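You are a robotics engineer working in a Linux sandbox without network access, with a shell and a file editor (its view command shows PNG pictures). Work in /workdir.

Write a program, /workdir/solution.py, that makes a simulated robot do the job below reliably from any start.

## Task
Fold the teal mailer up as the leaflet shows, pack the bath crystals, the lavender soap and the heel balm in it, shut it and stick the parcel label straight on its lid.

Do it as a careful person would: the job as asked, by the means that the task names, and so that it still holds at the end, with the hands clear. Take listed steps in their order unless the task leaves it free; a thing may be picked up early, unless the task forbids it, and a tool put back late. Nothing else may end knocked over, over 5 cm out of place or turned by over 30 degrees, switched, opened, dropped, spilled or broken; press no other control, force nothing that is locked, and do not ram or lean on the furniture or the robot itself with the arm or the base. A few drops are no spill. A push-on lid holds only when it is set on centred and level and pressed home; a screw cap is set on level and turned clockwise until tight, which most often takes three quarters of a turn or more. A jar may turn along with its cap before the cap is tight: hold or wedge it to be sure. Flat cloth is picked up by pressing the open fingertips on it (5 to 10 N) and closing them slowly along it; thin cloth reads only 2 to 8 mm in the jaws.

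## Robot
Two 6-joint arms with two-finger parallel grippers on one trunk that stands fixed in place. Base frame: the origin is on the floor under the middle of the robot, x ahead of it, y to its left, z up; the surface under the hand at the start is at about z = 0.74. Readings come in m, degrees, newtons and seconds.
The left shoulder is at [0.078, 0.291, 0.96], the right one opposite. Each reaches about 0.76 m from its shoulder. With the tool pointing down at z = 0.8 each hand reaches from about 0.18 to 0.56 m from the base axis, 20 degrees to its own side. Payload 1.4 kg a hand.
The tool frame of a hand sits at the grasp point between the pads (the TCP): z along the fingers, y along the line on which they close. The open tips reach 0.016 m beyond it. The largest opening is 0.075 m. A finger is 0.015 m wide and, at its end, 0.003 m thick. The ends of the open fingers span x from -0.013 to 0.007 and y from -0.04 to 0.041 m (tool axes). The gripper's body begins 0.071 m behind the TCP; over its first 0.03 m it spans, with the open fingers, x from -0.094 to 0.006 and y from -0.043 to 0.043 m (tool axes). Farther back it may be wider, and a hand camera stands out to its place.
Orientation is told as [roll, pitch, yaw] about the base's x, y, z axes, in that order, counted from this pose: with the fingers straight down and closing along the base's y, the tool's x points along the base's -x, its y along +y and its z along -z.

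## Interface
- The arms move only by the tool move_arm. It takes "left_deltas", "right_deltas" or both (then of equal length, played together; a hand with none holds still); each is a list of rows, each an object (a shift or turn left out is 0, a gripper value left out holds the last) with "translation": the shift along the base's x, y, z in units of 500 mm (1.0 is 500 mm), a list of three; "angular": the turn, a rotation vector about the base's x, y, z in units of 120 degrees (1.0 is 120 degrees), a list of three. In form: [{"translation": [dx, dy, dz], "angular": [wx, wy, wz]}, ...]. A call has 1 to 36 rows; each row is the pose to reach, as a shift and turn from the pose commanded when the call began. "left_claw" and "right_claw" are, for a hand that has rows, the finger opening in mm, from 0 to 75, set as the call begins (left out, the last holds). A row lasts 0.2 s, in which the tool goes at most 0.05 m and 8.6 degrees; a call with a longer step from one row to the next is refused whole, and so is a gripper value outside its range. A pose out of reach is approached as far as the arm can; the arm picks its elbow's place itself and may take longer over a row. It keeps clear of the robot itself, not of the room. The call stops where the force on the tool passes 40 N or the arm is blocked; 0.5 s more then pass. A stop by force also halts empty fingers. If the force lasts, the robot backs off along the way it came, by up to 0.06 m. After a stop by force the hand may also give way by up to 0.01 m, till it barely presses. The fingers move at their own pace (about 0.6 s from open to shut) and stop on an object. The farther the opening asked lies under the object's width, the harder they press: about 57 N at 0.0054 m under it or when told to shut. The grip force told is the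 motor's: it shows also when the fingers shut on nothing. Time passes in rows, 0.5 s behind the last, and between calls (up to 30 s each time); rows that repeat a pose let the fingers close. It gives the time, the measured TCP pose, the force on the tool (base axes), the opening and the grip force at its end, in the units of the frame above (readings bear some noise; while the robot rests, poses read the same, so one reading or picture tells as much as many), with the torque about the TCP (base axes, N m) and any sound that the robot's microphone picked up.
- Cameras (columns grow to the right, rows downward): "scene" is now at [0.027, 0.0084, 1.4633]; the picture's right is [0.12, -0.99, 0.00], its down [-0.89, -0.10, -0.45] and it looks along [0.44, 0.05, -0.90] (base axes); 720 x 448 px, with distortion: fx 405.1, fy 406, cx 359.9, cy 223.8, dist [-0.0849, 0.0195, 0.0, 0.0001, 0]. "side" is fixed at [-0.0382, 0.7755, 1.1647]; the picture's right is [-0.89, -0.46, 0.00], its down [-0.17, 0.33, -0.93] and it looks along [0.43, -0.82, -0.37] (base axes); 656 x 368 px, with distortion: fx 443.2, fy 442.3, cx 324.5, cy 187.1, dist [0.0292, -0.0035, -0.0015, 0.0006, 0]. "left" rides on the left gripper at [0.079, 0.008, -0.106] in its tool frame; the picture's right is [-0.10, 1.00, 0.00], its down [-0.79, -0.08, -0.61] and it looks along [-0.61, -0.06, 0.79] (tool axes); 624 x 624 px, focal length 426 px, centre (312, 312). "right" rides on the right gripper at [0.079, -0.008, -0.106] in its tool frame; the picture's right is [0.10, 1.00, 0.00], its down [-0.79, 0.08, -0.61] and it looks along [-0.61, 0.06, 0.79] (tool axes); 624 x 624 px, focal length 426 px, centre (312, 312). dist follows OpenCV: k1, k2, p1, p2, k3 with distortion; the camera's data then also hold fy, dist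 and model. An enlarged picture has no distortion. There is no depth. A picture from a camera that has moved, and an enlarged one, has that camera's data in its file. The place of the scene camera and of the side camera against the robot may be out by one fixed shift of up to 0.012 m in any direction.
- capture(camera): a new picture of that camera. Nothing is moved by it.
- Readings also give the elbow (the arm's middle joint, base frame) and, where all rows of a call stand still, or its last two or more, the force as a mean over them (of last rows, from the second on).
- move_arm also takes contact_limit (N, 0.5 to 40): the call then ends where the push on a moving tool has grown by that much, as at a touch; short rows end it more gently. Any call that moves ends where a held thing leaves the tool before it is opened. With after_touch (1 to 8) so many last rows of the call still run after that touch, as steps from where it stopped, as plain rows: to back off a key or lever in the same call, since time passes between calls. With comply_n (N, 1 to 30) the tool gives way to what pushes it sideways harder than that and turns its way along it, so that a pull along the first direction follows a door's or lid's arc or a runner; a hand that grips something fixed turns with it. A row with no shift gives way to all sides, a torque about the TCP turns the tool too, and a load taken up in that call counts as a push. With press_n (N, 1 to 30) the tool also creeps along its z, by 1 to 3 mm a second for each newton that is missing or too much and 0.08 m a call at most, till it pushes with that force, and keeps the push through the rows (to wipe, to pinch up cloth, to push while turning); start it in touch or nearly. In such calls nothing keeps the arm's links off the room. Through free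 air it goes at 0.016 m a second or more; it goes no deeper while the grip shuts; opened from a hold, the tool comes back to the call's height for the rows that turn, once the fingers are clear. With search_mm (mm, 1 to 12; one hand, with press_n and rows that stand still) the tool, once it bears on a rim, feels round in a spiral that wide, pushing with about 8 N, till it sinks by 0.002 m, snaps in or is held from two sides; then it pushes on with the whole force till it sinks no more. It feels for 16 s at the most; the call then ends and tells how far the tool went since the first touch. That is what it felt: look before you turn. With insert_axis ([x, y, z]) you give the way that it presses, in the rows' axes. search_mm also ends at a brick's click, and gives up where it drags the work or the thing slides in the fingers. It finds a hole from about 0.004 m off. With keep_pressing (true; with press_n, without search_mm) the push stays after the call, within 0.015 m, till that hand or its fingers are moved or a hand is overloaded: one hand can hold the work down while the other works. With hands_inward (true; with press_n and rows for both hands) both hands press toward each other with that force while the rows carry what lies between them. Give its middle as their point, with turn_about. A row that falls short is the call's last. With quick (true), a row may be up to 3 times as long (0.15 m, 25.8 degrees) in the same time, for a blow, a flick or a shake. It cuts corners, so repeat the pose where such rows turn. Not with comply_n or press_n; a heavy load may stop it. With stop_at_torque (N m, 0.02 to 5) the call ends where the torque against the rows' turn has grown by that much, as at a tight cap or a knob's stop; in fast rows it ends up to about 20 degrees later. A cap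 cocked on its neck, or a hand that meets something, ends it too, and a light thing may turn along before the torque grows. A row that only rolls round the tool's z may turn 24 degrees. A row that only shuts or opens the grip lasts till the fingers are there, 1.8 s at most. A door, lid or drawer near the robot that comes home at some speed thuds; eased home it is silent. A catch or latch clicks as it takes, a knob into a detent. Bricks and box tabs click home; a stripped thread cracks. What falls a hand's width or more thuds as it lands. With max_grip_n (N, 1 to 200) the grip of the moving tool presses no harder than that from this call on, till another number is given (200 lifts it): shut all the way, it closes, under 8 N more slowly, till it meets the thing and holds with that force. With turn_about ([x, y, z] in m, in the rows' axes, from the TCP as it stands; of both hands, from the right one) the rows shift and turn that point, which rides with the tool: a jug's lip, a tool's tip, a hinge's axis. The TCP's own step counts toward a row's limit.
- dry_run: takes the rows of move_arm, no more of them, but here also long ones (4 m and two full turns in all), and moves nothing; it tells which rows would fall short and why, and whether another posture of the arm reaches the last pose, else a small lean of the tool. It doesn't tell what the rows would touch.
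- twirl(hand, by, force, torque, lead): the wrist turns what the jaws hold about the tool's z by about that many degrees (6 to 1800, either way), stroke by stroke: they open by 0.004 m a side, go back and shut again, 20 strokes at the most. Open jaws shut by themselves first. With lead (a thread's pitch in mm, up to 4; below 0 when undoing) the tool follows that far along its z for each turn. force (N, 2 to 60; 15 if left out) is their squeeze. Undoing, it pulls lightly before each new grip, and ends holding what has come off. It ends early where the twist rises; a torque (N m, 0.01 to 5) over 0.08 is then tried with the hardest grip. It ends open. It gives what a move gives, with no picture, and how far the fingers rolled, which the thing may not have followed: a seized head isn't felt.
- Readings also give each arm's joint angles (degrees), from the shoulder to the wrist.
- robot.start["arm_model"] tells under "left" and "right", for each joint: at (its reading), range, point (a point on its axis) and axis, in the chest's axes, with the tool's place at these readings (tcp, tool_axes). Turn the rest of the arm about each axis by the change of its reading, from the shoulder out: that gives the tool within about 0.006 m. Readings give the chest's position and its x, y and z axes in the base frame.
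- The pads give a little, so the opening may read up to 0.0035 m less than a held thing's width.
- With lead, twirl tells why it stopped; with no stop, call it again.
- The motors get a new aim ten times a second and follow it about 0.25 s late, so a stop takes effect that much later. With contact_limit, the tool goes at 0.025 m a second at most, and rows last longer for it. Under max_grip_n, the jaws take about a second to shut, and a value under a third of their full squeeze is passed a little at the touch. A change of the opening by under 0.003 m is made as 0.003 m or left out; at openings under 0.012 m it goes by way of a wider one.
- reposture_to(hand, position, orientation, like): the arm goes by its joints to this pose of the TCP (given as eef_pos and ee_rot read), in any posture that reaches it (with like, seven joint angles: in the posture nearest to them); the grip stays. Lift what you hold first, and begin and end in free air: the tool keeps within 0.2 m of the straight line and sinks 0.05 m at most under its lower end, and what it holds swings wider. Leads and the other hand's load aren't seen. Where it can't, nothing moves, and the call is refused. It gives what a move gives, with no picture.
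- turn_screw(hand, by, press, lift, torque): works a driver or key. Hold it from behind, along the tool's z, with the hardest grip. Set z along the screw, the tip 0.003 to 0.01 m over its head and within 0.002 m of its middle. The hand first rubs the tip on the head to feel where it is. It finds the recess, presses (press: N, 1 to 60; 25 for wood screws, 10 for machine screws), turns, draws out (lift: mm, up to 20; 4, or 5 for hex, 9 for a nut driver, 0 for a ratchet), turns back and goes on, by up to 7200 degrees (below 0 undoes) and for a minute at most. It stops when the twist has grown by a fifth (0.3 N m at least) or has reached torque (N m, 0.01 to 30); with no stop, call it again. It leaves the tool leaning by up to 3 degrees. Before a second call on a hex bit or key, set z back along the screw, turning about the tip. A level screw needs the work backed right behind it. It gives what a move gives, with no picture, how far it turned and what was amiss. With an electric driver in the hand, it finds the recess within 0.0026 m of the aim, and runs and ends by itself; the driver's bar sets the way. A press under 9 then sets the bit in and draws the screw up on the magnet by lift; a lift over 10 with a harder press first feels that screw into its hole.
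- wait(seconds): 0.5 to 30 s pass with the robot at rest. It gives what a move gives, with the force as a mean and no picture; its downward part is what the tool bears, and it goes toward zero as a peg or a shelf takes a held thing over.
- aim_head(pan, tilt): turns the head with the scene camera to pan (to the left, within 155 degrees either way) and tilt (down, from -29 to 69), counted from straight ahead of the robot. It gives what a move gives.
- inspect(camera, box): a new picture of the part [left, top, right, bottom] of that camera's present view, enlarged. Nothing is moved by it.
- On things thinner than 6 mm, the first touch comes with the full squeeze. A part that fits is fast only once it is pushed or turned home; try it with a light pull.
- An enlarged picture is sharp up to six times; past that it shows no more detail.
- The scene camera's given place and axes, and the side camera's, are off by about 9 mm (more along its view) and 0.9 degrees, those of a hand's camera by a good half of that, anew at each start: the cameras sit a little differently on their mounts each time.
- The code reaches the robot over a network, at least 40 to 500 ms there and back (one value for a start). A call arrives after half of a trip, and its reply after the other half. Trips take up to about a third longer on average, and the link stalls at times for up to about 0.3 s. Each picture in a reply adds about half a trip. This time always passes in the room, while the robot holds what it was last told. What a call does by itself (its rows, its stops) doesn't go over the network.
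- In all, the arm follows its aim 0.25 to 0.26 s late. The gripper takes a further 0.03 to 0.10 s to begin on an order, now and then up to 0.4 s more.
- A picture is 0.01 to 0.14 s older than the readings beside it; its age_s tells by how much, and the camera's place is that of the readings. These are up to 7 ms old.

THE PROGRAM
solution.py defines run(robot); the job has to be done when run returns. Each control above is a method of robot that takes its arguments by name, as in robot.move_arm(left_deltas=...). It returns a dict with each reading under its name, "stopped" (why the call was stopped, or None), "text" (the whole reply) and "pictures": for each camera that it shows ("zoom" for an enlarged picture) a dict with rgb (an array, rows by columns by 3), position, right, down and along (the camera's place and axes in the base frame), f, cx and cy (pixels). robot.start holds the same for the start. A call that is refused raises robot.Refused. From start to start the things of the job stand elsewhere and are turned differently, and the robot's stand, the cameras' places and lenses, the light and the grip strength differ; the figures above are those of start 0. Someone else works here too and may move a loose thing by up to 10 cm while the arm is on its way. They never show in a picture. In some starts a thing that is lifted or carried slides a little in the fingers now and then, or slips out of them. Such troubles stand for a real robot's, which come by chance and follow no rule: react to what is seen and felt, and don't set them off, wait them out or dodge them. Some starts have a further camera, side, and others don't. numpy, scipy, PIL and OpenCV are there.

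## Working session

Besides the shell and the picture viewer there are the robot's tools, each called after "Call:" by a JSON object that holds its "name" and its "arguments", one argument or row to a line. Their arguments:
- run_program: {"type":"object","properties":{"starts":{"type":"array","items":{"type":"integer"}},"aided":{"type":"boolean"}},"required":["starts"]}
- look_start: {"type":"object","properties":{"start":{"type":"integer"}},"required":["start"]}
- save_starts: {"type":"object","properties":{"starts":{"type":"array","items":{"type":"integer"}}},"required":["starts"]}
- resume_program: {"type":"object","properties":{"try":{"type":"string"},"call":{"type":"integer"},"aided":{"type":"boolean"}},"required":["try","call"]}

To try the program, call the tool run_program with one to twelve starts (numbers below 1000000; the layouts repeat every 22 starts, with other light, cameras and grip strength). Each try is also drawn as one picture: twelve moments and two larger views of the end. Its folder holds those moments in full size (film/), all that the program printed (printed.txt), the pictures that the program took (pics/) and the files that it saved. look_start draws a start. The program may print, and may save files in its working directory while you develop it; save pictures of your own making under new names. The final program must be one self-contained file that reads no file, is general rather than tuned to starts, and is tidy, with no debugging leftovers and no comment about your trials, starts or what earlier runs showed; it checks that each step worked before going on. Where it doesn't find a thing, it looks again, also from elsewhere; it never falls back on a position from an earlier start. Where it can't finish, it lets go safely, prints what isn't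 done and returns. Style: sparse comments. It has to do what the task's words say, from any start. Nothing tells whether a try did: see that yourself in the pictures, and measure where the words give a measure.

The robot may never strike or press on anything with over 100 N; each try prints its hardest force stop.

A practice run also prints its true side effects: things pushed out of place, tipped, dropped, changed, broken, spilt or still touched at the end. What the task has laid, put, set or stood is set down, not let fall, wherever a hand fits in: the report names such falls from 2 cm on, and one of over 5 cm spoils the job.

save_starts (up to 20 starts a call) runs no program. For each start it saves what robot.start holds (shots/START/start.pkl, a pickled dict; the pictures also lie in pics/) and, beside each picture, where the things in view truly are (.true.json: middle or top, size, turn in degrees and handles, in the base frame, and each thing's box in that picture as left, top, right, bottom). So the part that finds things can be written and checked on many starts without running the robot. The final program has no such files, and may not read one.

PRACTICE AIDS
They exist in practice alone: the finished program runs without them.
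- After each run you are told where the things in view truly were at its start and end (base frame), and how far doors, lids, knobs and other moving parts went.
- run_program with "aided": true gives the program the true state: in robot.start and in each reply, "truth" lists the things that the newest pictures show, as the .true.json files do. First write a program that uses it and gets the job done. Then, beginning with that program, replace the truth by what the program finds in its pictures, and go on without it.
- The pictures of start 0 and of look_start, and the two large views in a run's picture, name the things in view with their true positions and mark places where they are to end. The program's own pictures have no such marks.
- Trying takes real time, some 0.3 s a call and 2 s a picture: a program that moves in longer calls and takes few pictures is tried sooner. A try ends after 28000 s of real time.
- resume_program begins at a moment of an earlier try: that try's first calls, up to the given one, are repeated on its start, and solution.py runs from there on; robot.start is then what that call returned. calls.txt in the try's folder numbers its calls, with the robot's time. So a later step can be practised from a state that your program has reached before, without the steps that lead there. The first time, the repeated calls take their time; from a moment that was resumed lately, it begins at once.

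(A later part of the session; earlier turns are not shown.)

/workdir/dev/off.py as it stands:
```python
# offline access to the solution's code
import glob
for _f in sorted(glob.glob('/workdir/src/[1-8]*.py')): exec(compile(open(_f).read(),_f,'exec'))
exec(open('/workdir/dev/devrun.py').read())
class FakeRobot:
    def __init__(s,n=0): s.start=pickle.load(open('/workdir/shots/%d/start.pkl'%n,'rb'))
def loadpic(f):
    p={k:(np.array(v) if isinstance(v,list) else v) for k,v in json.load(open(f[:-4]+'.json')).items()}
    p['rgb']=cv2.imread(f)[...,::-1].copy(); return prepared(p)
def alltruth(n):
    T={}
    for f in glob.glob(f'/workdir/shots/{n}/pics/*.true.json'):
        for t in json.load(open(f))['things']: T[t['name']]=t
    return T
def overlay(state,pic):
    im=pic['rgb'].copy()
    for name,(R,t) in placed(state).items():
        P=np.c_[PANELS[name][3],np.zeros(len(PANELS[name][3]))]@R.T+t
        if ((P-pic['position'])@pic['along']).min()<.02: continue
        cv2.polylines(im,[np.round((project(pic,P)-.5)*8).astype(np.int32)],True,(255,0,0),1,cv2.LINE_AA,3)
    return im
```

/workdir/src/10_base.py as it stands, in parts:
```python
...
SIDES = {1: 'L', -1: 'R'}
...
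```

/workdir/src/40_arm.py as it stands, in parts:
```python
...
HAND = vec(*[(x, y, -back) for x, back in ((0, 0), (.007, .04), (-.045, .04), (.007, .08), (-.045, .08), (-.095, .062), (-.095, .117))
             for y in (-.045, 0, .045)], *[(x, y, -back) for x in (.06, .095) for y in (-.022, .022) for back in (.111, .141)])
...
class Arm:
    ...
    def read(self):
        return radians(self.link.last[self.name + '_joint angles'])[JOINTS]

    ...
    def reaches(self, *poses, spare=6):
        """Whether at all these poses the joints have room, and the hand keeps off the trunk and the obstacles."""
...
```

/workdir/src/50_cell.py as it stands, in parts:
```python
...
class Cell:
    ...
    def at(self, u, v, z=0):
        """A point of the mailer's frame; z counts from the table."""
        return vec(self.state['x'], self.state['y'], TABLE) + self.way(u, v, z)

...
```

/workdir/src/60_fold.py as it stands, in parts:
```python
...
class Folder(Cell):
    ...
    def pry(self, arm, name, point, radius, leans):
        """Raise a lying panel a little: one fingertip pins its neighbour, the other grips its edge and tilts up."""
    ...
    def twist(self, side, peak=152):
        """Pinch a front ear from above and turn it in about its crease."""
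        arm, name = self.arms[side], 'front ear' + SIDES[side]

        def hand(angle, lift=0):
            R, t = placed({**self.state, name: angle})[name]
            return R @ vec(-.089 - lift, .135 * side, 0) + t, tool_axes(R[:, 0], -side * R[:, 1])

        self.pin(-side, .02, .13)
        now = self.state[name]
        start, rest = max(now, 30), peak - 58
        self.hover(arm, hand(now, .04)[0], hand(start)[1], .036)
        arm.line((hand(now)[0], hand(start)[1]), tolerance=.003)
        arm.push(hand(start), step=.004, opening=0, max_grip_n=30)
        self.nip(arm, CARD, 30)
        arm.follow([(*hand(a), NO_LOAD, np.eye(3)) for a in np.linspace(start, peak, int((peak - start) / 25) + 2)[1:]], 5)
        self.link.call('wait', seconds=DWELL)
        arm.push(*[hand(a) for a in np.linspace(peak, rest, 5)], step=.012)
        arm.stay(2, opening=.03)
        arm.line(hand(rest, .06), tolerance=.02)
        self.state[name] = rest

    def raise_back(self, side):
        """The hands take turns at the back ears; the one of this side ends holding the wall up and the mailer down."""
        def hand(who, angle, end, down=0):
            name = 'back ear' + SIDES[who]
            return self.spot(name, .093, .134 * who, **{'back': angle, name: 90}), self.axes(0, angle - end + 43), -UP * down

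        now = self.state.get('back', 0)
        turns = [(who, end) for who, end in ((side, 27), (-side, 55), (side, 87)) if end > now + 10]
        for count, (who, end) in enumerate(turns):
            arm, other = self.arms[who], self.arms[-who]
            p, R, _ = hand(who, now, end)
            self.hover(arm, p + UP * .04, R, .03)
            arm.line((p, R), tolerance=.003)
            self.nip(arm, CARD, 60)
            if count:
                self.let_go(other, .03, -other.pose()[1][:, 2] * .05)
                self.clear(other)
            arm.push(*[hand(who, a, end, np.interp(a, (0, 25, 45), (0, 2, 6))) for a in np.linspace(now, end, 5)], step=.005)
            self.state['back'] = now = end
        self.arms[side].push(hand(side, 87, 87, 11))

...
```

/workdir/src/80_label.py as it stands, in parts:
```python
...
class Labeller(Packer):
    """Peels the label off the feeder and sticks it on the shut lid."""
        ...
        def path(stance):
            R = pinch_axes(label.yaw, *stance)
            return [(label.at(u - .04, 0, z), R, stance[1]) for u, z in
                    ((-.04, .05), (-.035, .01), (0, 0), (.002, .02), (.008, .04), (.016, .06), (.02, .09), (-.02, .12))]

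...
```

```bash
cd /workdir; f(){ sed 's/front ear/fe/g; s/back ear/be/g; s/outer/o/g; s/inner/i/g; s/top/t/g; s/front/f/; s/back/b/' | cut -c1-135; }; echo R-start2; grep -A62 "CK wall457" runs/092_start2/log.txt | awk '$2=="r"||$2=="seat"' | sed 's/[a-z]*L=[-0-9]* //g; s/ [a-z]*L=[-0-9]*$//' | f | sed -n '12,27p'; echo L-start4; grep -A90 "CK wall 371" runs/092_start4/log.txt | awk '$2=="l"||$2=="seat"' | sed 's/\(inner\|outer\|top\)R=[-0-9]* *//g' | f | sed -n '24,56p'
```

```text
R-start2
477 r 12,-155,79 at 9,-156,75 F-0,-1,1 w71.7  (383,21,-2.0) b=87 beR=88 f=88 iR=29 oR=60 tR=9
478 r 12,-133,76 at 10,-133,75 F-1,-3,2 w71.7  (383,21,-2.0) b=87 beR=88 f=88 feR=90 iR=26 oR=76 tR=7
479 r 12,-113,68 at 11,-111,69 F-1,-2,2 w71.8  (383,21,-2.0) b=87 beR=90 f=88 feR=90 iR=26 oR=90 tR=7
480 r 12,-93,62 at 11,-97,60 F-0,-3,2 w65.8  (383,21,-2.0) b=87 beR=90 f=88 feR=90 iR=37 oR=90 tR=30
481 r 12,-77,62 at 15,-76,65 F-1,-2,2 w57.0  (383,21,-2.0) b=87 beR=90 f=88 feR=90 iR=38 oR=90 tR=40
482 r 12,-72,55 at 16,-70,57 F0,-1,1 w60.2  (383,21,-2.0) b=87 beR=90 f=88 feR=90 iR=39 oR=90 tR=56
483 r 12,-74,44 at 12,-71,43 F0,-2,2 w53.8  (383,22,-2.0) b=87 beR=90 f=88 feR=90 iR=38 oR=90 tR=77
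484 r 12,-78,33 at 12,-75,33 F-1,-2,2 w43.8  (383,22,-2.0) b=87 beR=90 f=88 feR=90 iR=38 oR=90 tR=95
485 r 12,-83,26 at 12,-79,27 F-0,-1,2 w33.4  (383,23,-2.0) b=87 beR=90 f=88 feR=90 iR=49 oR=90 tR=99
486 r 12,-89,23 at 12,-83,27 F-3,-5,5 w23.7  (383,23,-2.0) b=87 beR=90 f=88 feR=90 iR=61 oR=90 tR=99
487 r 12,-94,25 at 14,-87,30 F0,-2,1 w19.8  (383,23,-2.0) b=87 beR=89 f=88 feR=89 iR=75 oR=89 tR=90
488 r 12,-94,19 at 14,-87,27 F-2,-3,6 w19.5  (383,23,-2.0) b=87 beR=89 f=88 feR=90 iR=76 oR=89 tR=88
488 seat 0.019 5.600 0 
489 r 12,-94,25 at 15,-89,29 F-1,-2,2 w17.9  (383,23,-2.0) b=87 beR=89 f=88 feR=89 iR=84 oR=89 tR=84
490 r 12,-94,19 at 14,-89,27 F-4,-3,8 w17.6  (383,23,-2.0) b=87 beR=90 f=88 feR=90 iR=86 oR=89 tR=81
490 seat 0.018 8.500 0 
L-start4
414 l 12,93,62 at 13,97,61 F-3,3,4 w65.8  (410,22,1.0) b=85 beL=109 beR=90 f=77 feL=96 feR=90 iL=32 oL=92 tL=31
415 l 12,77,62 at 17,74,68 F1,3,-1 w56.7  (410,22,1.0) b=85 beL=108 beR=90 f=77 feL=96 feR=90 iL=33 oL=92 tL=42
416 l 12,72,55 at 16,69,59 F-1,4,2 w59.8  (410,22,1.0) b=85 beL=108 beR=90 f=77 feL=98 feR=90 iL=35 oL=92 tL=55
417 l 12,74,44 at 16,70,48 F-0,3,3 w54.1  (410,21,1.0) b=85 beL=108 beR=90 f=78 feL=99 feR=90 iL=48 oL=92 tL=62
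418 l 12,78,33 at 15,74,38 F-0,2,5 w43.2  (409,20,2.0) b=85 beL=101 beR=91 f=78 feL=96 feR=90 iL=75 oL=91 tL=56
419 l 12,83,26 at 16,77,33 F-2,2,8 w33.5  (409,20,2.0) b=85 beL=97 beR=91 f=78 feL=94 feR=90 iL=95 oL=91 tL=51
420 l 12,89,23 at 18,84,33 F0,0,1 w23.4 stped in row 2 (left hand): the held thing left the tool; the commanded pose is now the measure
422 l 12,89,23 at 16,83,30 F-3,3,10 w22.1  (410,19,2.0) b=85 beL=90 beR=92 f=80 feL=89 feR=90 iL=113 oL=90 tL=48
423 l 12,94,25 at 19,91,30 F2,-2,-1 w8.3  (410,19,2.0) b=85 beL=90 beR=92 f=80 feL=90 feR=90 iL=124 oL=90 tL=56
424 l 12,94,19 at 18,91,29 F-2,0,7 w8.3  (410,19,2.0) b=85 beL=90 beR=92 f=80 feL=90 feR=90 iL=123 oL=90 tL=57
425 l 12,94,14 at 20,91,20 F-1,1,7 w10.1  (410,19,2.0) b=85 beL=90 beR=92 f=81 feL=90 feR=90 iL=121 oL=90 tL=57
426 l 12,94,14 at 19,90,18 F-2,2,10 w10.1  (410,19,2.0) b=85 beL=90 beR=92 f=81 feL=90 feR=90 iL=120 oL=90 tL=58
427 l 12,94,14 at 19,91,17 F-2,1,13 w9.9  (410,19,2.0) b=85 beL=90 beR=92 f=82 feL=90 feR=90 iL=120 oL=90 tL=59
428 l 12,94,14 at 19,91,17 F-4,0,15 w9.6  (410,19,2.0) b=85 beL=90 beR=92 f=82 feL=90 feR=90 iL=119 oL=90 tL=60
429 l 12,94,14 at 19,91,16 F-3,-1,17 w9.6  (410,19,2.0) b=85 beL=90 beR=92 f=82 feL=90 feR=90 iL=119 oL=90 tL=60
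430 l 12,94,14 at 19,91,16 F-5,1,21 w8.6  (410,19,2.0) b=85 beL=90 beR=92 f=82 feL=90 feR=90 iL=118 oL=90 tL=61
431 l 12,94,14 at 18,91,15 F-6,0,23 w8.6  (410,19,2.0) b=85 beL=90 beR=92 f=82 feL=90 feR=90 iL=118 oL=90 tL=61
432 l 12,94,14 at 18,91,14 F-6,1,26 w8.6  (410,19,2.0) b=85 beL=90 beR=92 f=83 feL=90 feR=90 iL=118 oL=90 tL=62
433 l 12,94,14 at 17,92,13 F-5,-2,27 w8.6  (410,19,2.0) b=85 beL=90 beR=92 f=83 feL=90 feR=90 iL=118 oL=90 tL=62
434 l 12,94,14 at 16,92,10 F-8,0,29 w8.6  (410,19,2.0) b=85 beL=90 beR=92 f=83 feL=90 feR=90 iL=118 oL=90 tL=62
435 l 12,94,14 at 15,93,9 F-7,0,29 w8.6  (410,19,2.0) b=85 beL=90 beR=92 f=83 feL=90 feR=90 iL=118 oL=90 tL=62
436 l 12,94,14 at 15,93,9 F-8,-0,30 w8.6  (410,19,2.0) b=85 beL=90 beR=92 f=83 feL=90 feR=90 iL=118 oL=90 tL=62
436 seat 0.009 29.800 0 
437 l 12,94,25 at 18,91,23 F3,-2,-6 w8.6  (409,19,3.0) b=85 beL=90 beR=93 f=83 feL=90 feR=90 iL=119 oL=90 tL=60
438 l 12,94,19 at 17,91,21 F2,-2,-2 w8.6  (409,19,3.0) b=85 beL=90 beR=93 f=83 feL=90 feR=90 iL=119 oL=90 tL=60
439 l 12,94,14 at 16,92,17 F-5,-1,13 w8.6  (409,19,3.0) b=85 beL=90 beR=92 f=83 feL=90 feR=90 iL=119 oL=90 tL=61
440 l 12,94,14 at 16,91,18 F-4,0,12 w8.6  (409,19,3.0) b=86 beL=90 beR=92 f=83 feL=90 feR=90 iL=119 oL=90 tL=61
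441 l 12,94,14 at 16,92,17 F-6,-0,14 w8.6  (409,19,3.0) b=86 beL=90 beR=92 f=83 feL=90 feR=90 iL=119 oL=90 tL=61
442 l 12,94,14 at 16,92,16 F-8,-0,18 w8.6  (409,19,3.0) b=86 beL=90 beR=92 f=83 feL=90 feR=90 iL=118 oL=90 tL=61
443 l 12,94,14 at 16,92,16 F-8,0,22 w8.6  (409,19,3.0) b=86 beL=90 beR=92 f=83 feL=90 feR=90 iL=118 oL=90 tL=62
444 l 12,94,14 at 16,92,15 F-9,0,22 w8.6  (409,19,3.0) b=86 beL=90 beR=92 f=83 feL=90 feR=90 iL=118 oL=90 tL=62
445 l 12,94,14 at 16,92,16 F-8,1,25 w8.6  (409,19,3.0) b=86 beL=90 beR=92 f=83 feL=90 feR=90 iL=118 oL=90 tL=62
446 l 12,94,14 at 15,92,13 F-9,2,27 w8.6  (409,19,3.0) b=86 beL=90 beR=92 f=83 feL=90 feR=90 iL=118 oL=90 tL=62
```

```bash
cd /workdir; for s in 1 2 3 4 6 7 8 9; do echo "$s: $(grep -m1 "CK wall" runs/092_start$s/log.txt | sed 's/.*true//') || $(grep -A75 -m1 "CK wall" runs/092_start$s/log.txt | grep -o "front=[0-9]*" | sed 's/front=//' | uniq | tr '\n' ' ') | back $(grep -A55 -m1 "CK wall" runs/092_start$s/log.txt | tail -25| grep -o "back=[0-9]*" | sed 's/back=//' | uniq | tr '\n' ' ')"; done;  f(){ sed 's/front ear/fe/g; s/back ear/be/g; s/outer/o/g; s/inner/i/g; s/top/t/g; s/front/f/; s/back/b/' | cut -c1-125; }; grep -A90 "CK wall 343" runs/092_start6/log.txt | awk '$2=="l"||$2=="seat"' | sed 's/\(inner\|outer\|top\|be\|fe\)R=[-0-9]* *//g' | f | sed -n '20,33p;42,46p;56,60p'; grep "observe\|angle inner" runs/092_start4/log.txt | cut -c1-120 | head
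```

```text
1:  (378,33,2.0) beL=94 beR=96 front=77 innerL=15 innerR=15 || 82 77 78 79 80 81 82 83 85 83  | back 87 
2:  (383,21,0.0) beL=95 front=77 innerL=15 innerR=14 || 82 77 78 79 80 81 82 83 85 83  | back 86 87 
3:  (411,22,-1.0) beL=97 front=79 innerL=15 innerR=14 || 82 79 80 81 82 83 82  | back 86 87 
4:  (411,22,0.0) beL=95 front=77 innerL=12 innerR=14 || 82 77 78 79 80 81 82 83  | back 85 
6:  (406,31,-2.0) beL=96 front=80 innerL=14 innerR=14 || 84 80 79 80 79 80 81 82 83 85 84 83  | back 86 87 
7:  (408,20,-2.0) beL=95 front=77 innerL=13 innerR=13 || 84 77 78 80 81 82 83  | back 86 85 86 87 86 
8:  (371,124,1.0) beL=94 front=79 innerL=17 innerR=14 || 84 79 80 81 82 83 85 83  | back 85 86 87 
9:  (373,8,-4.0) beL=95 front=78 innerL=14 innerR=15 || 84 78 79 80 81 82 83 85 84 83  | back 86 87 
382 l 12,188,74 at 11,188,73 F1,2,-1 w39.8  (405,31,-1.0) b=86 f=80 iL=29 oL=34 tL=10
383 l 12,174,80 at 12,172,81 F1,2,0 w57.7  (405,31,-1.0) b=86 f=80 iL=30 oL=46 tL=10
384 l 12,155,79 at 10,155,78 F0,2,2 w71.8  (405,31,-1.0) b=87 beL=89 f=80 iL=29 oL=60 tL=9
385 l 12,133,76 at 8,132,74 F1,2,1 w71.8  (405,31,-1.0) b=87 beL=89 f=80 feL=91 iL=24 oL=77 tL=7
386 l 12,113,68 at 10,111,68 F-1,2,2 w71.8  (405,31,-1.0) b=87 beL=90 f=80 feL=91 iL=25 oL=90 tL=8
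387 l 12,93,62 at 11,95,59 F-2,4,3 w65.8  (405,31,-1.0) b=87 beL=98 f=80 feL=92 iL=34 oL=91 tL=36
388 l 12,77,62 at 17,75,66 F0,2,0 w56.9  (405,31,-1.0) b=87 beL=99 f=80 feL=93 iL=35 oL=91 tL=44
389 l 12,72,55 at 16,69,58 F0,2,2 w60.1  (405,31,-1.0) b=87 beL=99 f=80 feL=94 iL=36 oL=91 tL=57
390 l 12,74,44 at 15,70,47 F-0,1,2 w54.1  (405,30,-1.0) b=87 beL=99 f=80 feL=96 iL=45 oL=91 tL=66
391 l 12,78,33 at 15,73,36 F-1,1,4 w44.2  (405,29,-1.0) b=87 beL=98 f=80 feL=95 iL=66 oL=91 tL=67
392 l 12,83,26 at 15,79,29 F-0,-1,3 w32.0  (405,29,-1.0) b=87 beL=96 f=80 feL=93 iL=87 oL=90 tL=64
393 l 12,89,23 at 13,85,27 F-0,1,4 w20.8  (405,29,-1.0) b=87 beL=91 f=81 feL=90 iL=102 oL=90 tL=62
394 l 12,94,25 at 17,92,28 F3,-3,-2 w8.3  (405,29,-1.0) b=87 beL=90 f=81 feL=90 iL=116 oL=90 tL=64
395 l 12,94,19 at 16,92,27 F-2,-1,6 w8.6  (405,29,-1.0) b=87 beL=90 f=82 feL=90 iL=117 oL=90 tL=63
404 l 12,94,14 at 19,92,15 F-6,-0,26 w9.1  (406,29,-2.0) b=87 beL=90 f=83 feL=90 iL=112 oL=90 tL=68
405 l 12,94,14 at 18,93,13 F-7,-1,27 w9.1  (406,29,-2.0) b=87 beL=90 f=83 feL=90 iL=111 oL=90 tL=69
406 l 12,94,14 at 17,93,11 F-6,-2,27 w9.1  (406,29,-2.0) b=87 beL=90 f=83 feL=90 iL=110 oL=90 tL=70
407 l 12,94,14 at 16,93,10 F-6,-0,30 w9.1  (406,29,-2.0) b=87 beL=90 f=83 feL=90 iL=109 oL=90 tL=71
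408 l 12,94,14 at 16,94,10 F-7,-1,29 w9.1  (406,29,-2.0) b=87 beL=90 f=83 feL=90 iL=108 oL=90 tL=72
417 l 12,94,14 at 17,94,15 F-6,1,23 w9.1  (405,31,-1.0) b=87 beL=90 f=83 feL=90 iL=106 oL=90 tL=74
418 l 12,94,14 at 17,94,15 F-7,0,25 w9.1  (405,31,-1.0) b=87 beL=90 f=83 feL=90 iL=103 oL=90 tL=77
419 l 12,94,14 at 16,94,13 F-7,-1,26 w9.1  (405,31,-1.0) b=87 beL=90 f=84 feL=90 iL=102 oL=90 tL=79
420 l 12,94,14 at 14,95,10 F-7,-0,27 w9.1  (405,31,-1.0) b=87 beL=90 f=84 feL=90 iL=100 oL=90 tL=80
421 l 12,94,14 at 14,95,9 F-6,-1,29 w9.1  (405,31,-1.0) b=87 beL=90 f=86 feL=90 iL=100 oL=90 tL=80 heard: click, click
49 observe (451,89,34.2)  0.979 1.265 TRUE (464,93,34.0)  
349 angle innerL -0.850 true 0.0 @(398,20,-0)
360 angle innerL 11.017 true 12.5 @(398,22,0)
360 angle innerR -0.409 true -0.0 @(398,22,0)
371 angle innerR 12.459 true 14.1 @(398,20,0)
```

```bash
cd /workdir
cat > dev/t.py <<'EOF'
exec(open('/workdir/dev/off.py').read())
job=Labeller(FakeRobot(2)); job.link.job=job; job.state={'x':.385,'y':.02,'yaw':0,'front':84,'front earL':90,'front earR':90}
class Stop(Exception): pass
for side,arm in job.arms.items():
    ch=arm.choose
    def choose(path,opts):
        for o in opts:
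            st=path(o); print(side,o,arm.reaches(*st))
            for p,R,*_ in (st[2],st[12],st[13],st[15]):
                P=(p+HAND@R.T-job.at(0,0))*1e3; cam=P[-8:]; k=np.argsort(cam[:,2])[:2]; j=np.argmin(abs(cam[:,1]))
                print('    low',cam[k].round().tolist(),'inmost',cam[j].round(), 'palm',P[9:12].round().tolist())
            if arm.reaches(*st): raise Stop
    arm.choose=choose
    try: job.pry(arm,'inner'+SIDES[side],(0,.168*side),.0605,(.25,.4,.55))
    except Stop: pass
EOF
python dev/t.py; grep -h "pick\|aside" runs/092_start16/log.txt | head -5 | cut -c1-150; ls runs/092_start16/pics | grep "right.png" | tail -3
```

```text
1 0.25 True
    low [[-119.0, 222.0, 86.0], [-119.0, 178.0, 87.0]] inmost [-119.  178.   87.] palm [[-26.0, 155.0, 79.0], [-26.0, 200.0, 78.0], [-26.0, 245.0, 77.0]]
    low [[-119.0, 153.0, 88.0], [-85.0, 151.0, 96.0]] inmost [-92. 145. 124.] palm [[-26.0, 132.0, 74.0], [-26.0, 177.0, 84.0], [-26.0, 221.0, 93.0]]
    low [[-119.0, 133.0, 80.0], [-85.0, 129.0, 88.0]] inmost [-92. 114. 113.] palm [[-26.0, 117.0, 61.0], [-26.0, 156.0, 84.0], [-26.0, 195.0, 106.0]]
    low [[-119.0, 146.0, 86.0], [-85.0, 143.0, 94.0]] inmost [-92. 130. 120.] palm [[-26.0, 129.0, 68.0], [-26.0, 170.0, 87.0], [-26.0, 211.0, 106.0]]
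-1 0.25 True
    low [[-119.0, -222.0, 86.0], [-119.0, -178.0, 87.0]] inmost [-119. -178.   87.] palm [[-26.0, -245.0, 77.0], [-26.0, -200.0, 78.0], [-26.0, -155.0, 79.0]]
    low [[-119.0, -153.0, 88.0], [-85.0, -151.0, 96.0]] inmost [ -92. -145.  124.] palm [[-26.0, -221.0, 93.0], [-26.0, -177.0, 84.0], [-26.0, -132.0, 74.0]]
    low [[-119.0, -133.0, 80.0], [-85.0, -129.0, 88.0]] inmost [ -92. -114.  113.] palm [[-26.0, -195.0, 106.0], [-26.0, -156.0, 84.0], [-26.0, -117.0, 61.0]]
    low [[-119.0, -146.0, 86.0], [-85.0, -143.0, 94.0]] inmost [ -92. -130.  120.] palm [[-26.0, -211.0, 106.0], [-26.0, -170.0, 87.0], [-26.0, -129.0, 68.0]]
54 aside heel balm (np.float64(19.246128308953075), 30) [ 0.408 -0.42   0.74 ] 
57 pick heel balm [ 0.3303 -0.3414  0.74  ] 19.246 [-0.0094 -0.0017  0.    ] 18.735 
65 aside heel balm (np.float64(19.165013574157676), 30) [ 0.408 -0.42   0.74 ] 
68 pick heel balm [ 0.3303 -0.3415  0.74  ] 19.165 [-0.0084 -0.0009  0.    ] 18.821 
76 aside heel balm (np.float64(19.21275442128371), 30) [ 0.408 -0.42   0.74 ] 
133_right.png
145_right.png
157_right.png
```

```bash
cd /workdir; ls; wc -l src/*; cat dev/e.py; cat build.sh
```

```text
__pycache__
build.sh
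dev
geo.py
pics
runs
shots
solution.py
src
start0
summ.py
   68 src/10_base.py
   85 src/20_blank.py
  175 src/30_vision.py
  118 src/35_things.py
  277 src/40_arm.py
  230 src/50_cell.py
  294 src/60_fold.py
  166 src/70_shut.py
  223 src/75_pack.py
   84 src/80_label.py
   17 src/90_run.py
 1737 total
def run(robot):
    wrap(Shutter,'shut',['lid','tuck'],'tilt')
    wrap(Folder,'side_wall',['front','back','outerL','topL','innerL','outerR','topR','innerR','front earL','front earR','back earL','back earR'],'wall')
    logged(robot)
#!/bin/bash
# build.sh            -> final program ; build.sh exp.py -> dev program
cd /workdir
if [ -n "$1" ]; then cat src/[1-8]*.py dev/devrun.py "$1" > solution.py; else cat src/[1-9]*.py > solution.py; fi
python -m py_compile solution.py
```

```bash
cd /workdir; cat src/60_fold.py
```

```text
LID_TOP = .0655


def crease_moment(angle, length):
    return length * (.22 + .013 * angle)


class Folder(Cell):
    """Turns the flat blank into an open box."""

    def angle(self, name):
        """Look how far a crease is folded."""
        self.observe()
        if self.state.get(name, 0) > 30:
            angles = np.arange(-10., 125, 2)
            fits = np.array([overlap(self.view, {**self.state, name: angle}) for angle in angles])
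            lines = gauge(self.closer(self.spot(name, *PANELS[name][3].mean(0)), .24), self.state, name, angles)
            self.note('dump', name, angles, fits, lines)
            self.state[name] = angles[(np.minimum(fits + .003 - fits.max(), 0) * 30 + lines - .0004 * abs(angles - self.state[name])).argmax()]
        self.state = self.fitted(self.state, self.view, [name] * int(self.state.get(name, 0) < 45))[1]
        self.note('angle', name, self.state[name])
        return self.state[name]

    def land(self, arm, p, R, opening):
        self.hover(arm, p + UP * .015, R, opening)
        if not arm.touch(p - UP * .012, R):
            raise Trouble('the card was not felt under the fingers')

    def pin(self, side, u, v):
        """Hold the blank down with both fingertips of one hand, which leans away from the other."""
        arm = self.arms[side]
        self.land(arm, self.at(u, v * side, CARD + .003), self.axes(-90 * side, 0, -30 * side), .075)
        arm.push((*arm.pose(), -UP * 20))
        arm.stay(4, press_n=25, keep_pressing=True, insert_axis=[0, 0, -1])
        self.track()

    def slide(self, x, y):
        """Drag the blank square to a place, with the fingertips of each hand on a side wall."""
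        origin, spin, courses = self.at(0, 0), -self.state['yaw'], {}
        shift = vec(x, y, TABLE) - origin
        shares = np.r_[0, np.linspace(0, 1, int((norm(shift) + .14 * abs(radians(spin))) / .025) + 2)[1:], 1, 1]
        for side, arm in self.arms.items():
            p = self.at(-.02, .135 * side, CARD)
            way = shift + yawed(spin) @ (p - origin) - (p - origin)
            pull = 1.5 * way / max(norm(way), .01)

            def course(lean):
                return [(origin + shift * k + yawed(spin * k) @ (p - origin), yawed(spin * k) @ self.axes(0, lean),
                         pull * (k > 0) - UP * 6, np.eye(3)) for k in shares]

            courses[arm] = arm.choose(course, (12, 22, 32, 0))
            self.hover(arm, p + UP * .008, courses[arm][0][1], .05)
        self.link.follow(courses, 4, LEVEL)
        self.state.update(x=x, y=y, yaw=0)
        self.link.push({arm: [course[-1][:2]] for arm, course in courses.items()})

    def settle_at(self, x, y, slack, move):
        """Move the mailer until it lies square at a place, asking a little less each time."""
        slacks = iter(slack + .003 * np.arange(9))

        def there():
            self.observe()
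            slack = next(slacks)
            return np.hypot(self.state['x'] - x, self.state['y'] - y) < slack and abs(self.state['yaw']) < 2 + 130 * slack

        self.until('the mailer is not in its working place', there, move, 5)

    def bring(self, x, y, slack=.006):
        self.settle_at(x, y, slack, lambda: self.slide(x, y))

    def crease(self, arm, name, point):
        """A point on the crease of a lying panel, the way out over the panel, and along the crease from the arm."""
        hinge, along = self.at(*point), self.way(*PANELS[name][2])
        return hinge, np.cross(UP, along), along * np.sign(along @ (hinge - arm.points[0]))

    def pry(self, arm, name, point, radius, leans):
        """Raise a lying panel a little: one fingertip pins its neighbour, the other grips its edge and tilts up."""
        hinge, out, away = self.crease(arm, name, point)
        slip = (.075 - radius) / 2

        def stroke(lean):
            def hand(tilt, opening=.075, force=0, lift=0, shift=0):
                R = tool_axes(out * sin(radians(tilt)) - UP * cos(radians(tilt)) + away * lean, -away)
                pivot = hinge + out * (shift - slip) + UP * (CARD + lift)
                return pivot + R[:, 1] * np.sign(R[:, 1] @ out) * opening / 2, R, -UP * force

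            return [hand(-2, lift=.012), hand(-2), hand(-1, force=20),
                    *[hand(tilt, radius + .004, 20) for tilt in (-1, -1, -1, -1, 0, 1, 2, 3, 4, 12)], hand(30, radius, 20, shift=slip),
                    hand(30, .075, 12, shift=slip), hand(25, shift=slip), hand(-2, lift=.03)]

        path, caught = arm.choose(stroke, leans), 0
        self.hover(arm, *path[0][:2], .075)
        for _ in range(4):
            arm.push(*path[1:3])
            arm.push(*path[3:-3], step=.004, opening=radius - .02, max_grip_n=17)
            caught += arm.width() > radius - .012
            arm.push(*path[-3:], opening=.075, step=.012)
            if caught == 2:
                break
        self.note('pry', name, caught, _ + 1)
        self.state[name] = 13

    def turn_over(self, arm, name, point, radius, length, tilt, peak):
        """Get the outer finger under a raised panel and lay the panel over until its crease has set."""
        hinge, out, away = self.crease(arm, name, point)
        start, inside = self.state[name], radius - .011
        along = -out * sin(radians(tilt)) - UP * cos(radians(tilt))
        depth = min(.011, (radius * sin(radians(start)) - .007) / cos(radians(tilt)))
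        angles = np.linspace(start, peak, int((peak - start) / 11) + 2)

        def course(lean):
            R = tool_axes(along + away * lean, -away)

            def finger(r, angle, past=0, share=0, inward=0):
                frame = turn(np.cross(out, UP) * radians(angle))
                tip = hinge + frame @ out * r + along * past - R[:, 1] * np.sign(R[:, 1] @ out) * .02
                return tip, R, frame @ (UP - out * inward) * share * crease_moment(angle, length) / r, frame

            return [finger(radius + .014, max(start - 9, 7)), finger(radius + .003, start, depth),
                    *[finger(radius - .001, a, depth, 1, .4) if a < 90 - tilt else finger(inside, a, 0, 1) for a in angles],
                    *[finger(inside, a, 0, k) for a, k in zip(np.linspace(peak, .5 * peak, 5), (1, .7, .4, .1, 0))],
                    finger(radius + .025, .5 * peak - 25)]

        stops = arm.choose(course, (.28, .42, .55, .7))
        self.hover(arm, *stops[0][:2], .04)
        arm.push(stops[1][:3], step=.006)
        arm.follow(stops[2:-6])
        self.link.call('wait', seconds=DWELL)
        arm.push(*[stop[:3] for stop in stops[-6:]], step=.012)
        self.state[name] = peak - 58

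    def stand_up(self, side, name, point, radius, length, leans, pin, tilt, peak):
        def work():
            if self.state[name] < 9:
                self.pry(self.arms[side], name, point, radius, leans)
            else:
                self.pin(-side, *pin)
                self.turn_over(self.arms[side], name, point, radius, length, tilt, peak)

        self.until(f'the {name} does not stand', lambda: self.angle(name) > peak - 68, work, 5)

    def twist(self, side, peak=152):
        """Pinch a front ear from above and turn it in about its crease."""
        arm, name = self.arms[side], 'front ear' + SIDES[side]

        def hand(angle, lift=0):
            R, t = placed({**self.state, name: angle})[name]
            return R @ vec(-.089 - lift, .135 * side, 0) + t, tool_axes(R[:, 0], -side * R[:, 1])

        self.pin(-side, .02, .13)
        now = self.state[name]
        start, rest = max(now, 30), peak - 58
        self.hover(arm, hand(now, .04)[0], hand(start)[1], .036)
        arm.line((hand(now)[0], hand(start)[1]), tolerance=.003)
        arm.push(hand(start), step=.004, opening=0, max_grip_n=30)
        self.nip(arm, CARD, 30)
        arm.follow([(*hand(a), NO_LOAD, np.eye(3)) for a in np.linspace(start, peak, int((peak - start) / 25) + 2)[1:]], 5)
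        self.link.call('wait', seconds=DWELL)
        arm.push(*[hand(a) for a in np.linspace(peak, rest, 5)], step=.012)
        arm.stay(2, opening=.03)
        arm.line(hand(rest, .06), tolerance=.02)
        self.state[name] = rest

    def raise_back(self, side):
        """The hands take turns at the back ears; the one of this side ends holding the wall up and the mailer down."""
        def hand(who, angle, end, down=0):
            name = 'back ear' + SIDES[who]
            return self.spot(name, .093, .134 * who, **{'back': angle, name: 90}), self.axes(0, angle - end + 43), -UP * down

        now = self.state.get('back', 0)
        turns = [(who, end) for who, end in ((side, 27), (-side, 55), (side, 87)) if end > now + 10]
        for count, (who, end) in enumerate(turns):
            arm, other = self.arms[who], self.arms[-who]
            p, R, _ = hand(who, now, end)
            self.hover(arm, p + UP * .04, R, .03)
            arm.line((p, R), tolerance=.003)
            self.nip(arm, CARD, 60)
            if count:
                self.let_go(other, .03, -other.pose()[1][:, 2] * .05)
                self.clear(other)
            arm.push(*[hand(who, a, end, np.interp(a, (0, 25, 45), (0, 2, 6))) for a in np.linspace(now, end, 5)], step=.005)
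            self.state['back'] = now = end
        self.arms[side].push(hand(side, 87, 87, 11))

    def roll(self, side):
        """The inner finger curls the side wall up and over, the outer one props it, the palm presses the tabs home."""
        arm = self.arms[side]

        def hand(v, z, tilt, opening, inward=0, down=0, lean=.8):
            """The inner fingertip at v and z (mm)."""
            across = self.way(0, side * cos(radians(tilt)), -sin(radians(tilt)))
            R = tool_axes(self.way(lean, -side * sin(radians(tilt)), -cos(radians(tilt))), self.way(-1, 0))
            tip = self.at(.012, side * v / 1000, z / 1000)
            return tip + across * opening / 2000, R, self.way(0, -side * inward, -down), np.eye(3), opening / 1000

        def straddle(angle, tilt, down, lean=.8):
            """The inner fingertip on the inner wall, which hangs at this angle below level."""
            v, z = 90 - 45 * cos(radians(angle)), 66 - 45 * sin(radians(angle))
            return hand(v, z, tilt, (99.5 - v) / cos(radians(tilt)), 2.5, down, lean)

        def press(force, **jaws):
            (p, R), arm.lever = hand(90, 14, 0, 9, lean=1)[:2], PALM
            for down in np.arange(max(-arm.load[2], 8), 44, 2.5):
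                if arm.push((p, R, self.way(.3, -.1 * side, -1) * down), **jaws) or norm(arm.force()) > force:
                    break
            arm.stay(2)

        def seat(grip, force):
            arm.push(hand(90, 25, 0, 9, lean=1)[:3], opening=0, max_grip_n=57)
            arm.push(hand(90, 19, 0, 9, lean=1)[:3], max_grip_n=35)
            if .007 < arm.width() < .012:
                press(force, max_grip_n=grip)
            self.note('seat', arm.width(), arm.force()[2], self.link.clicks - clicks)
            if self.link.clicks > clicks:
                arm.stay(2, opening=.014)
                press(33)
                return True

        clicks = self.link.clicks
        for _ in range(3):
            self.track()
            self.hover(arm, *hand(243, 8, 45, 0)[:2], 0)
            arm.push(hand(220, 7, 45, 0)[:2], step=.005)
            arm.follow([hand(214, 22, 45, 0, 1, -1), hand(207, 44, 45, 0, 1, -1.5), hand(193, 69, 45, 20, 1, -1.5),
                        hand(174, 88, 45, 40, 1.5, -1), hand(153, 100, 45, 58, 1.5, -.5), hand(130, 104, 45, 72, 1.5),
                        hand(108, 101, 45, 72, 2), hand(88, 93, 45, 72, 2, .5), hand(70, 85, 45, 66, 2, 1),
                        hand(54, 78, 35, 57, 2.5, 1.5), straddle(0, 22, 2), straddle(20, 15, 2.5),
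                        straddle(40, 10, 2.5), straddle(58, 5, 2, .9), straddle(74, 0, 1.5, 1)], 3)
            home = seat(6, 30) or seat(9, 33) or seat(4, 35)
            self.let_go(arm, .03, UP * .07)
            self.clear(arm)
            if home:
                self.state.update({name + SIDES[side]: 90 for name in ('outer', 'top', 'inner', 'front ear', 'back ear')}, front=90, back=90)
                return
        raise Trouble('the tabs of a side wall did not click home')

    def clamp(self, side, u, force=10):
        """Pinch a finished side wall and bear down on it."""
        arm, p, R = self.arms[side], self.at(u, .0947 * side, .04), self.axes(0, 33)
        self.hover(arm, p + UP * .04, R, .035)
        arm.line((p, R), tolerance=.003)
        self.nip(arm, .0095, 40)
        arm.push((p, R, -UP * force))

    def shift_box(self, x, y):
        def work():
            side = 1 if self.state['y'] + y > -.02 else -1
            arm, shut = self.arms[side], self.state.get('lid', 0) > 80
            point, axes = ((0, 0, LID_TOP), (-90 * side, 0, -25 * side)) if shut else ((-.02, .0947 * side, .04), (0, 33))
            if shut:
                self.hover(arm, self.at(*point) + UP * .01, self.axes(*axes), .06)
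            else:
                self.clamp(side, point[0], 0)
            start = self.at(*point), self.axes(*axes), -UP * 5 * shut, np.eye(3)
            self.state.update(x=x, y=y, yaw=0)
            arm.follow([start] + [(self.at(*point), self.axes(*axes), *start[2:])] * 3, 3, LEVEL)
            self.let_go(arm, .06 if shut else .035, UP * .05)

        self.settle_at(x, y, .01, work)

    def side_wall(self, side):
        """Roll a side wall in while the other hand holds the back wall's ear or the finished side."""
        sprung = {name + SIDES[side]: 33 for name in ('outer', 'top', 'inner')}
        if side == 1:
            if 'back' in self.state:
                self.observe('back', rivals=[{'back': back, **rival} for back in (10, 33) for rival in ({}, sprung)])
            self.raise_back(-1)
        else:
            self.observe(rivals=[{}, sprung])
            self.clamp(1, .005)
        self.roll(side)
        self.let_go(self.arms[-side], .02 if side == 1 else .035, UP * .05)

    def fold(self, ears, walls):
        self.bring(*ears)
        self.stand_up(1, 'front', (-.059, .055), .063, .19, (0, .2, .4), (.052, .075), 27, 141)
        for side in SIDES:
            name = 'front ear' + SIDES[side]
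            self.bring(*ears, .018)
            self.until(f'the {name} is not folded in', lambda: self.angle(name) > 82, lambda: self.twist(side))
        for side in SIDES:
            self.bring(*ears, .02)
            self.stand_up(side, 'back ear' + SIDES[side], (.085, .095 * side), .054, .059, (.3, .42, .55, .7), (.02, .13), 33, 152)
        self.bring(*walls)
        for side, arm in self.arms.items():
            name = 'inner' + SIDES[side]
            self.until(f'the {name} wall does not lift', lambda: self.angle(name) > 9,
                       lambda: self.pry(arm, name, (0, .168 * side), .0605, (.25, .4, .55)))
        for side, tag in SIDES.items():
            self.until('a side wall is not rolled in', lambda: self.state.get('outer' + tag) == 90, lambda: self.side_wall(side), 2)
        if self.observe('lid') < .7:
            raise Trouble('the walls do not stand as they should')
```

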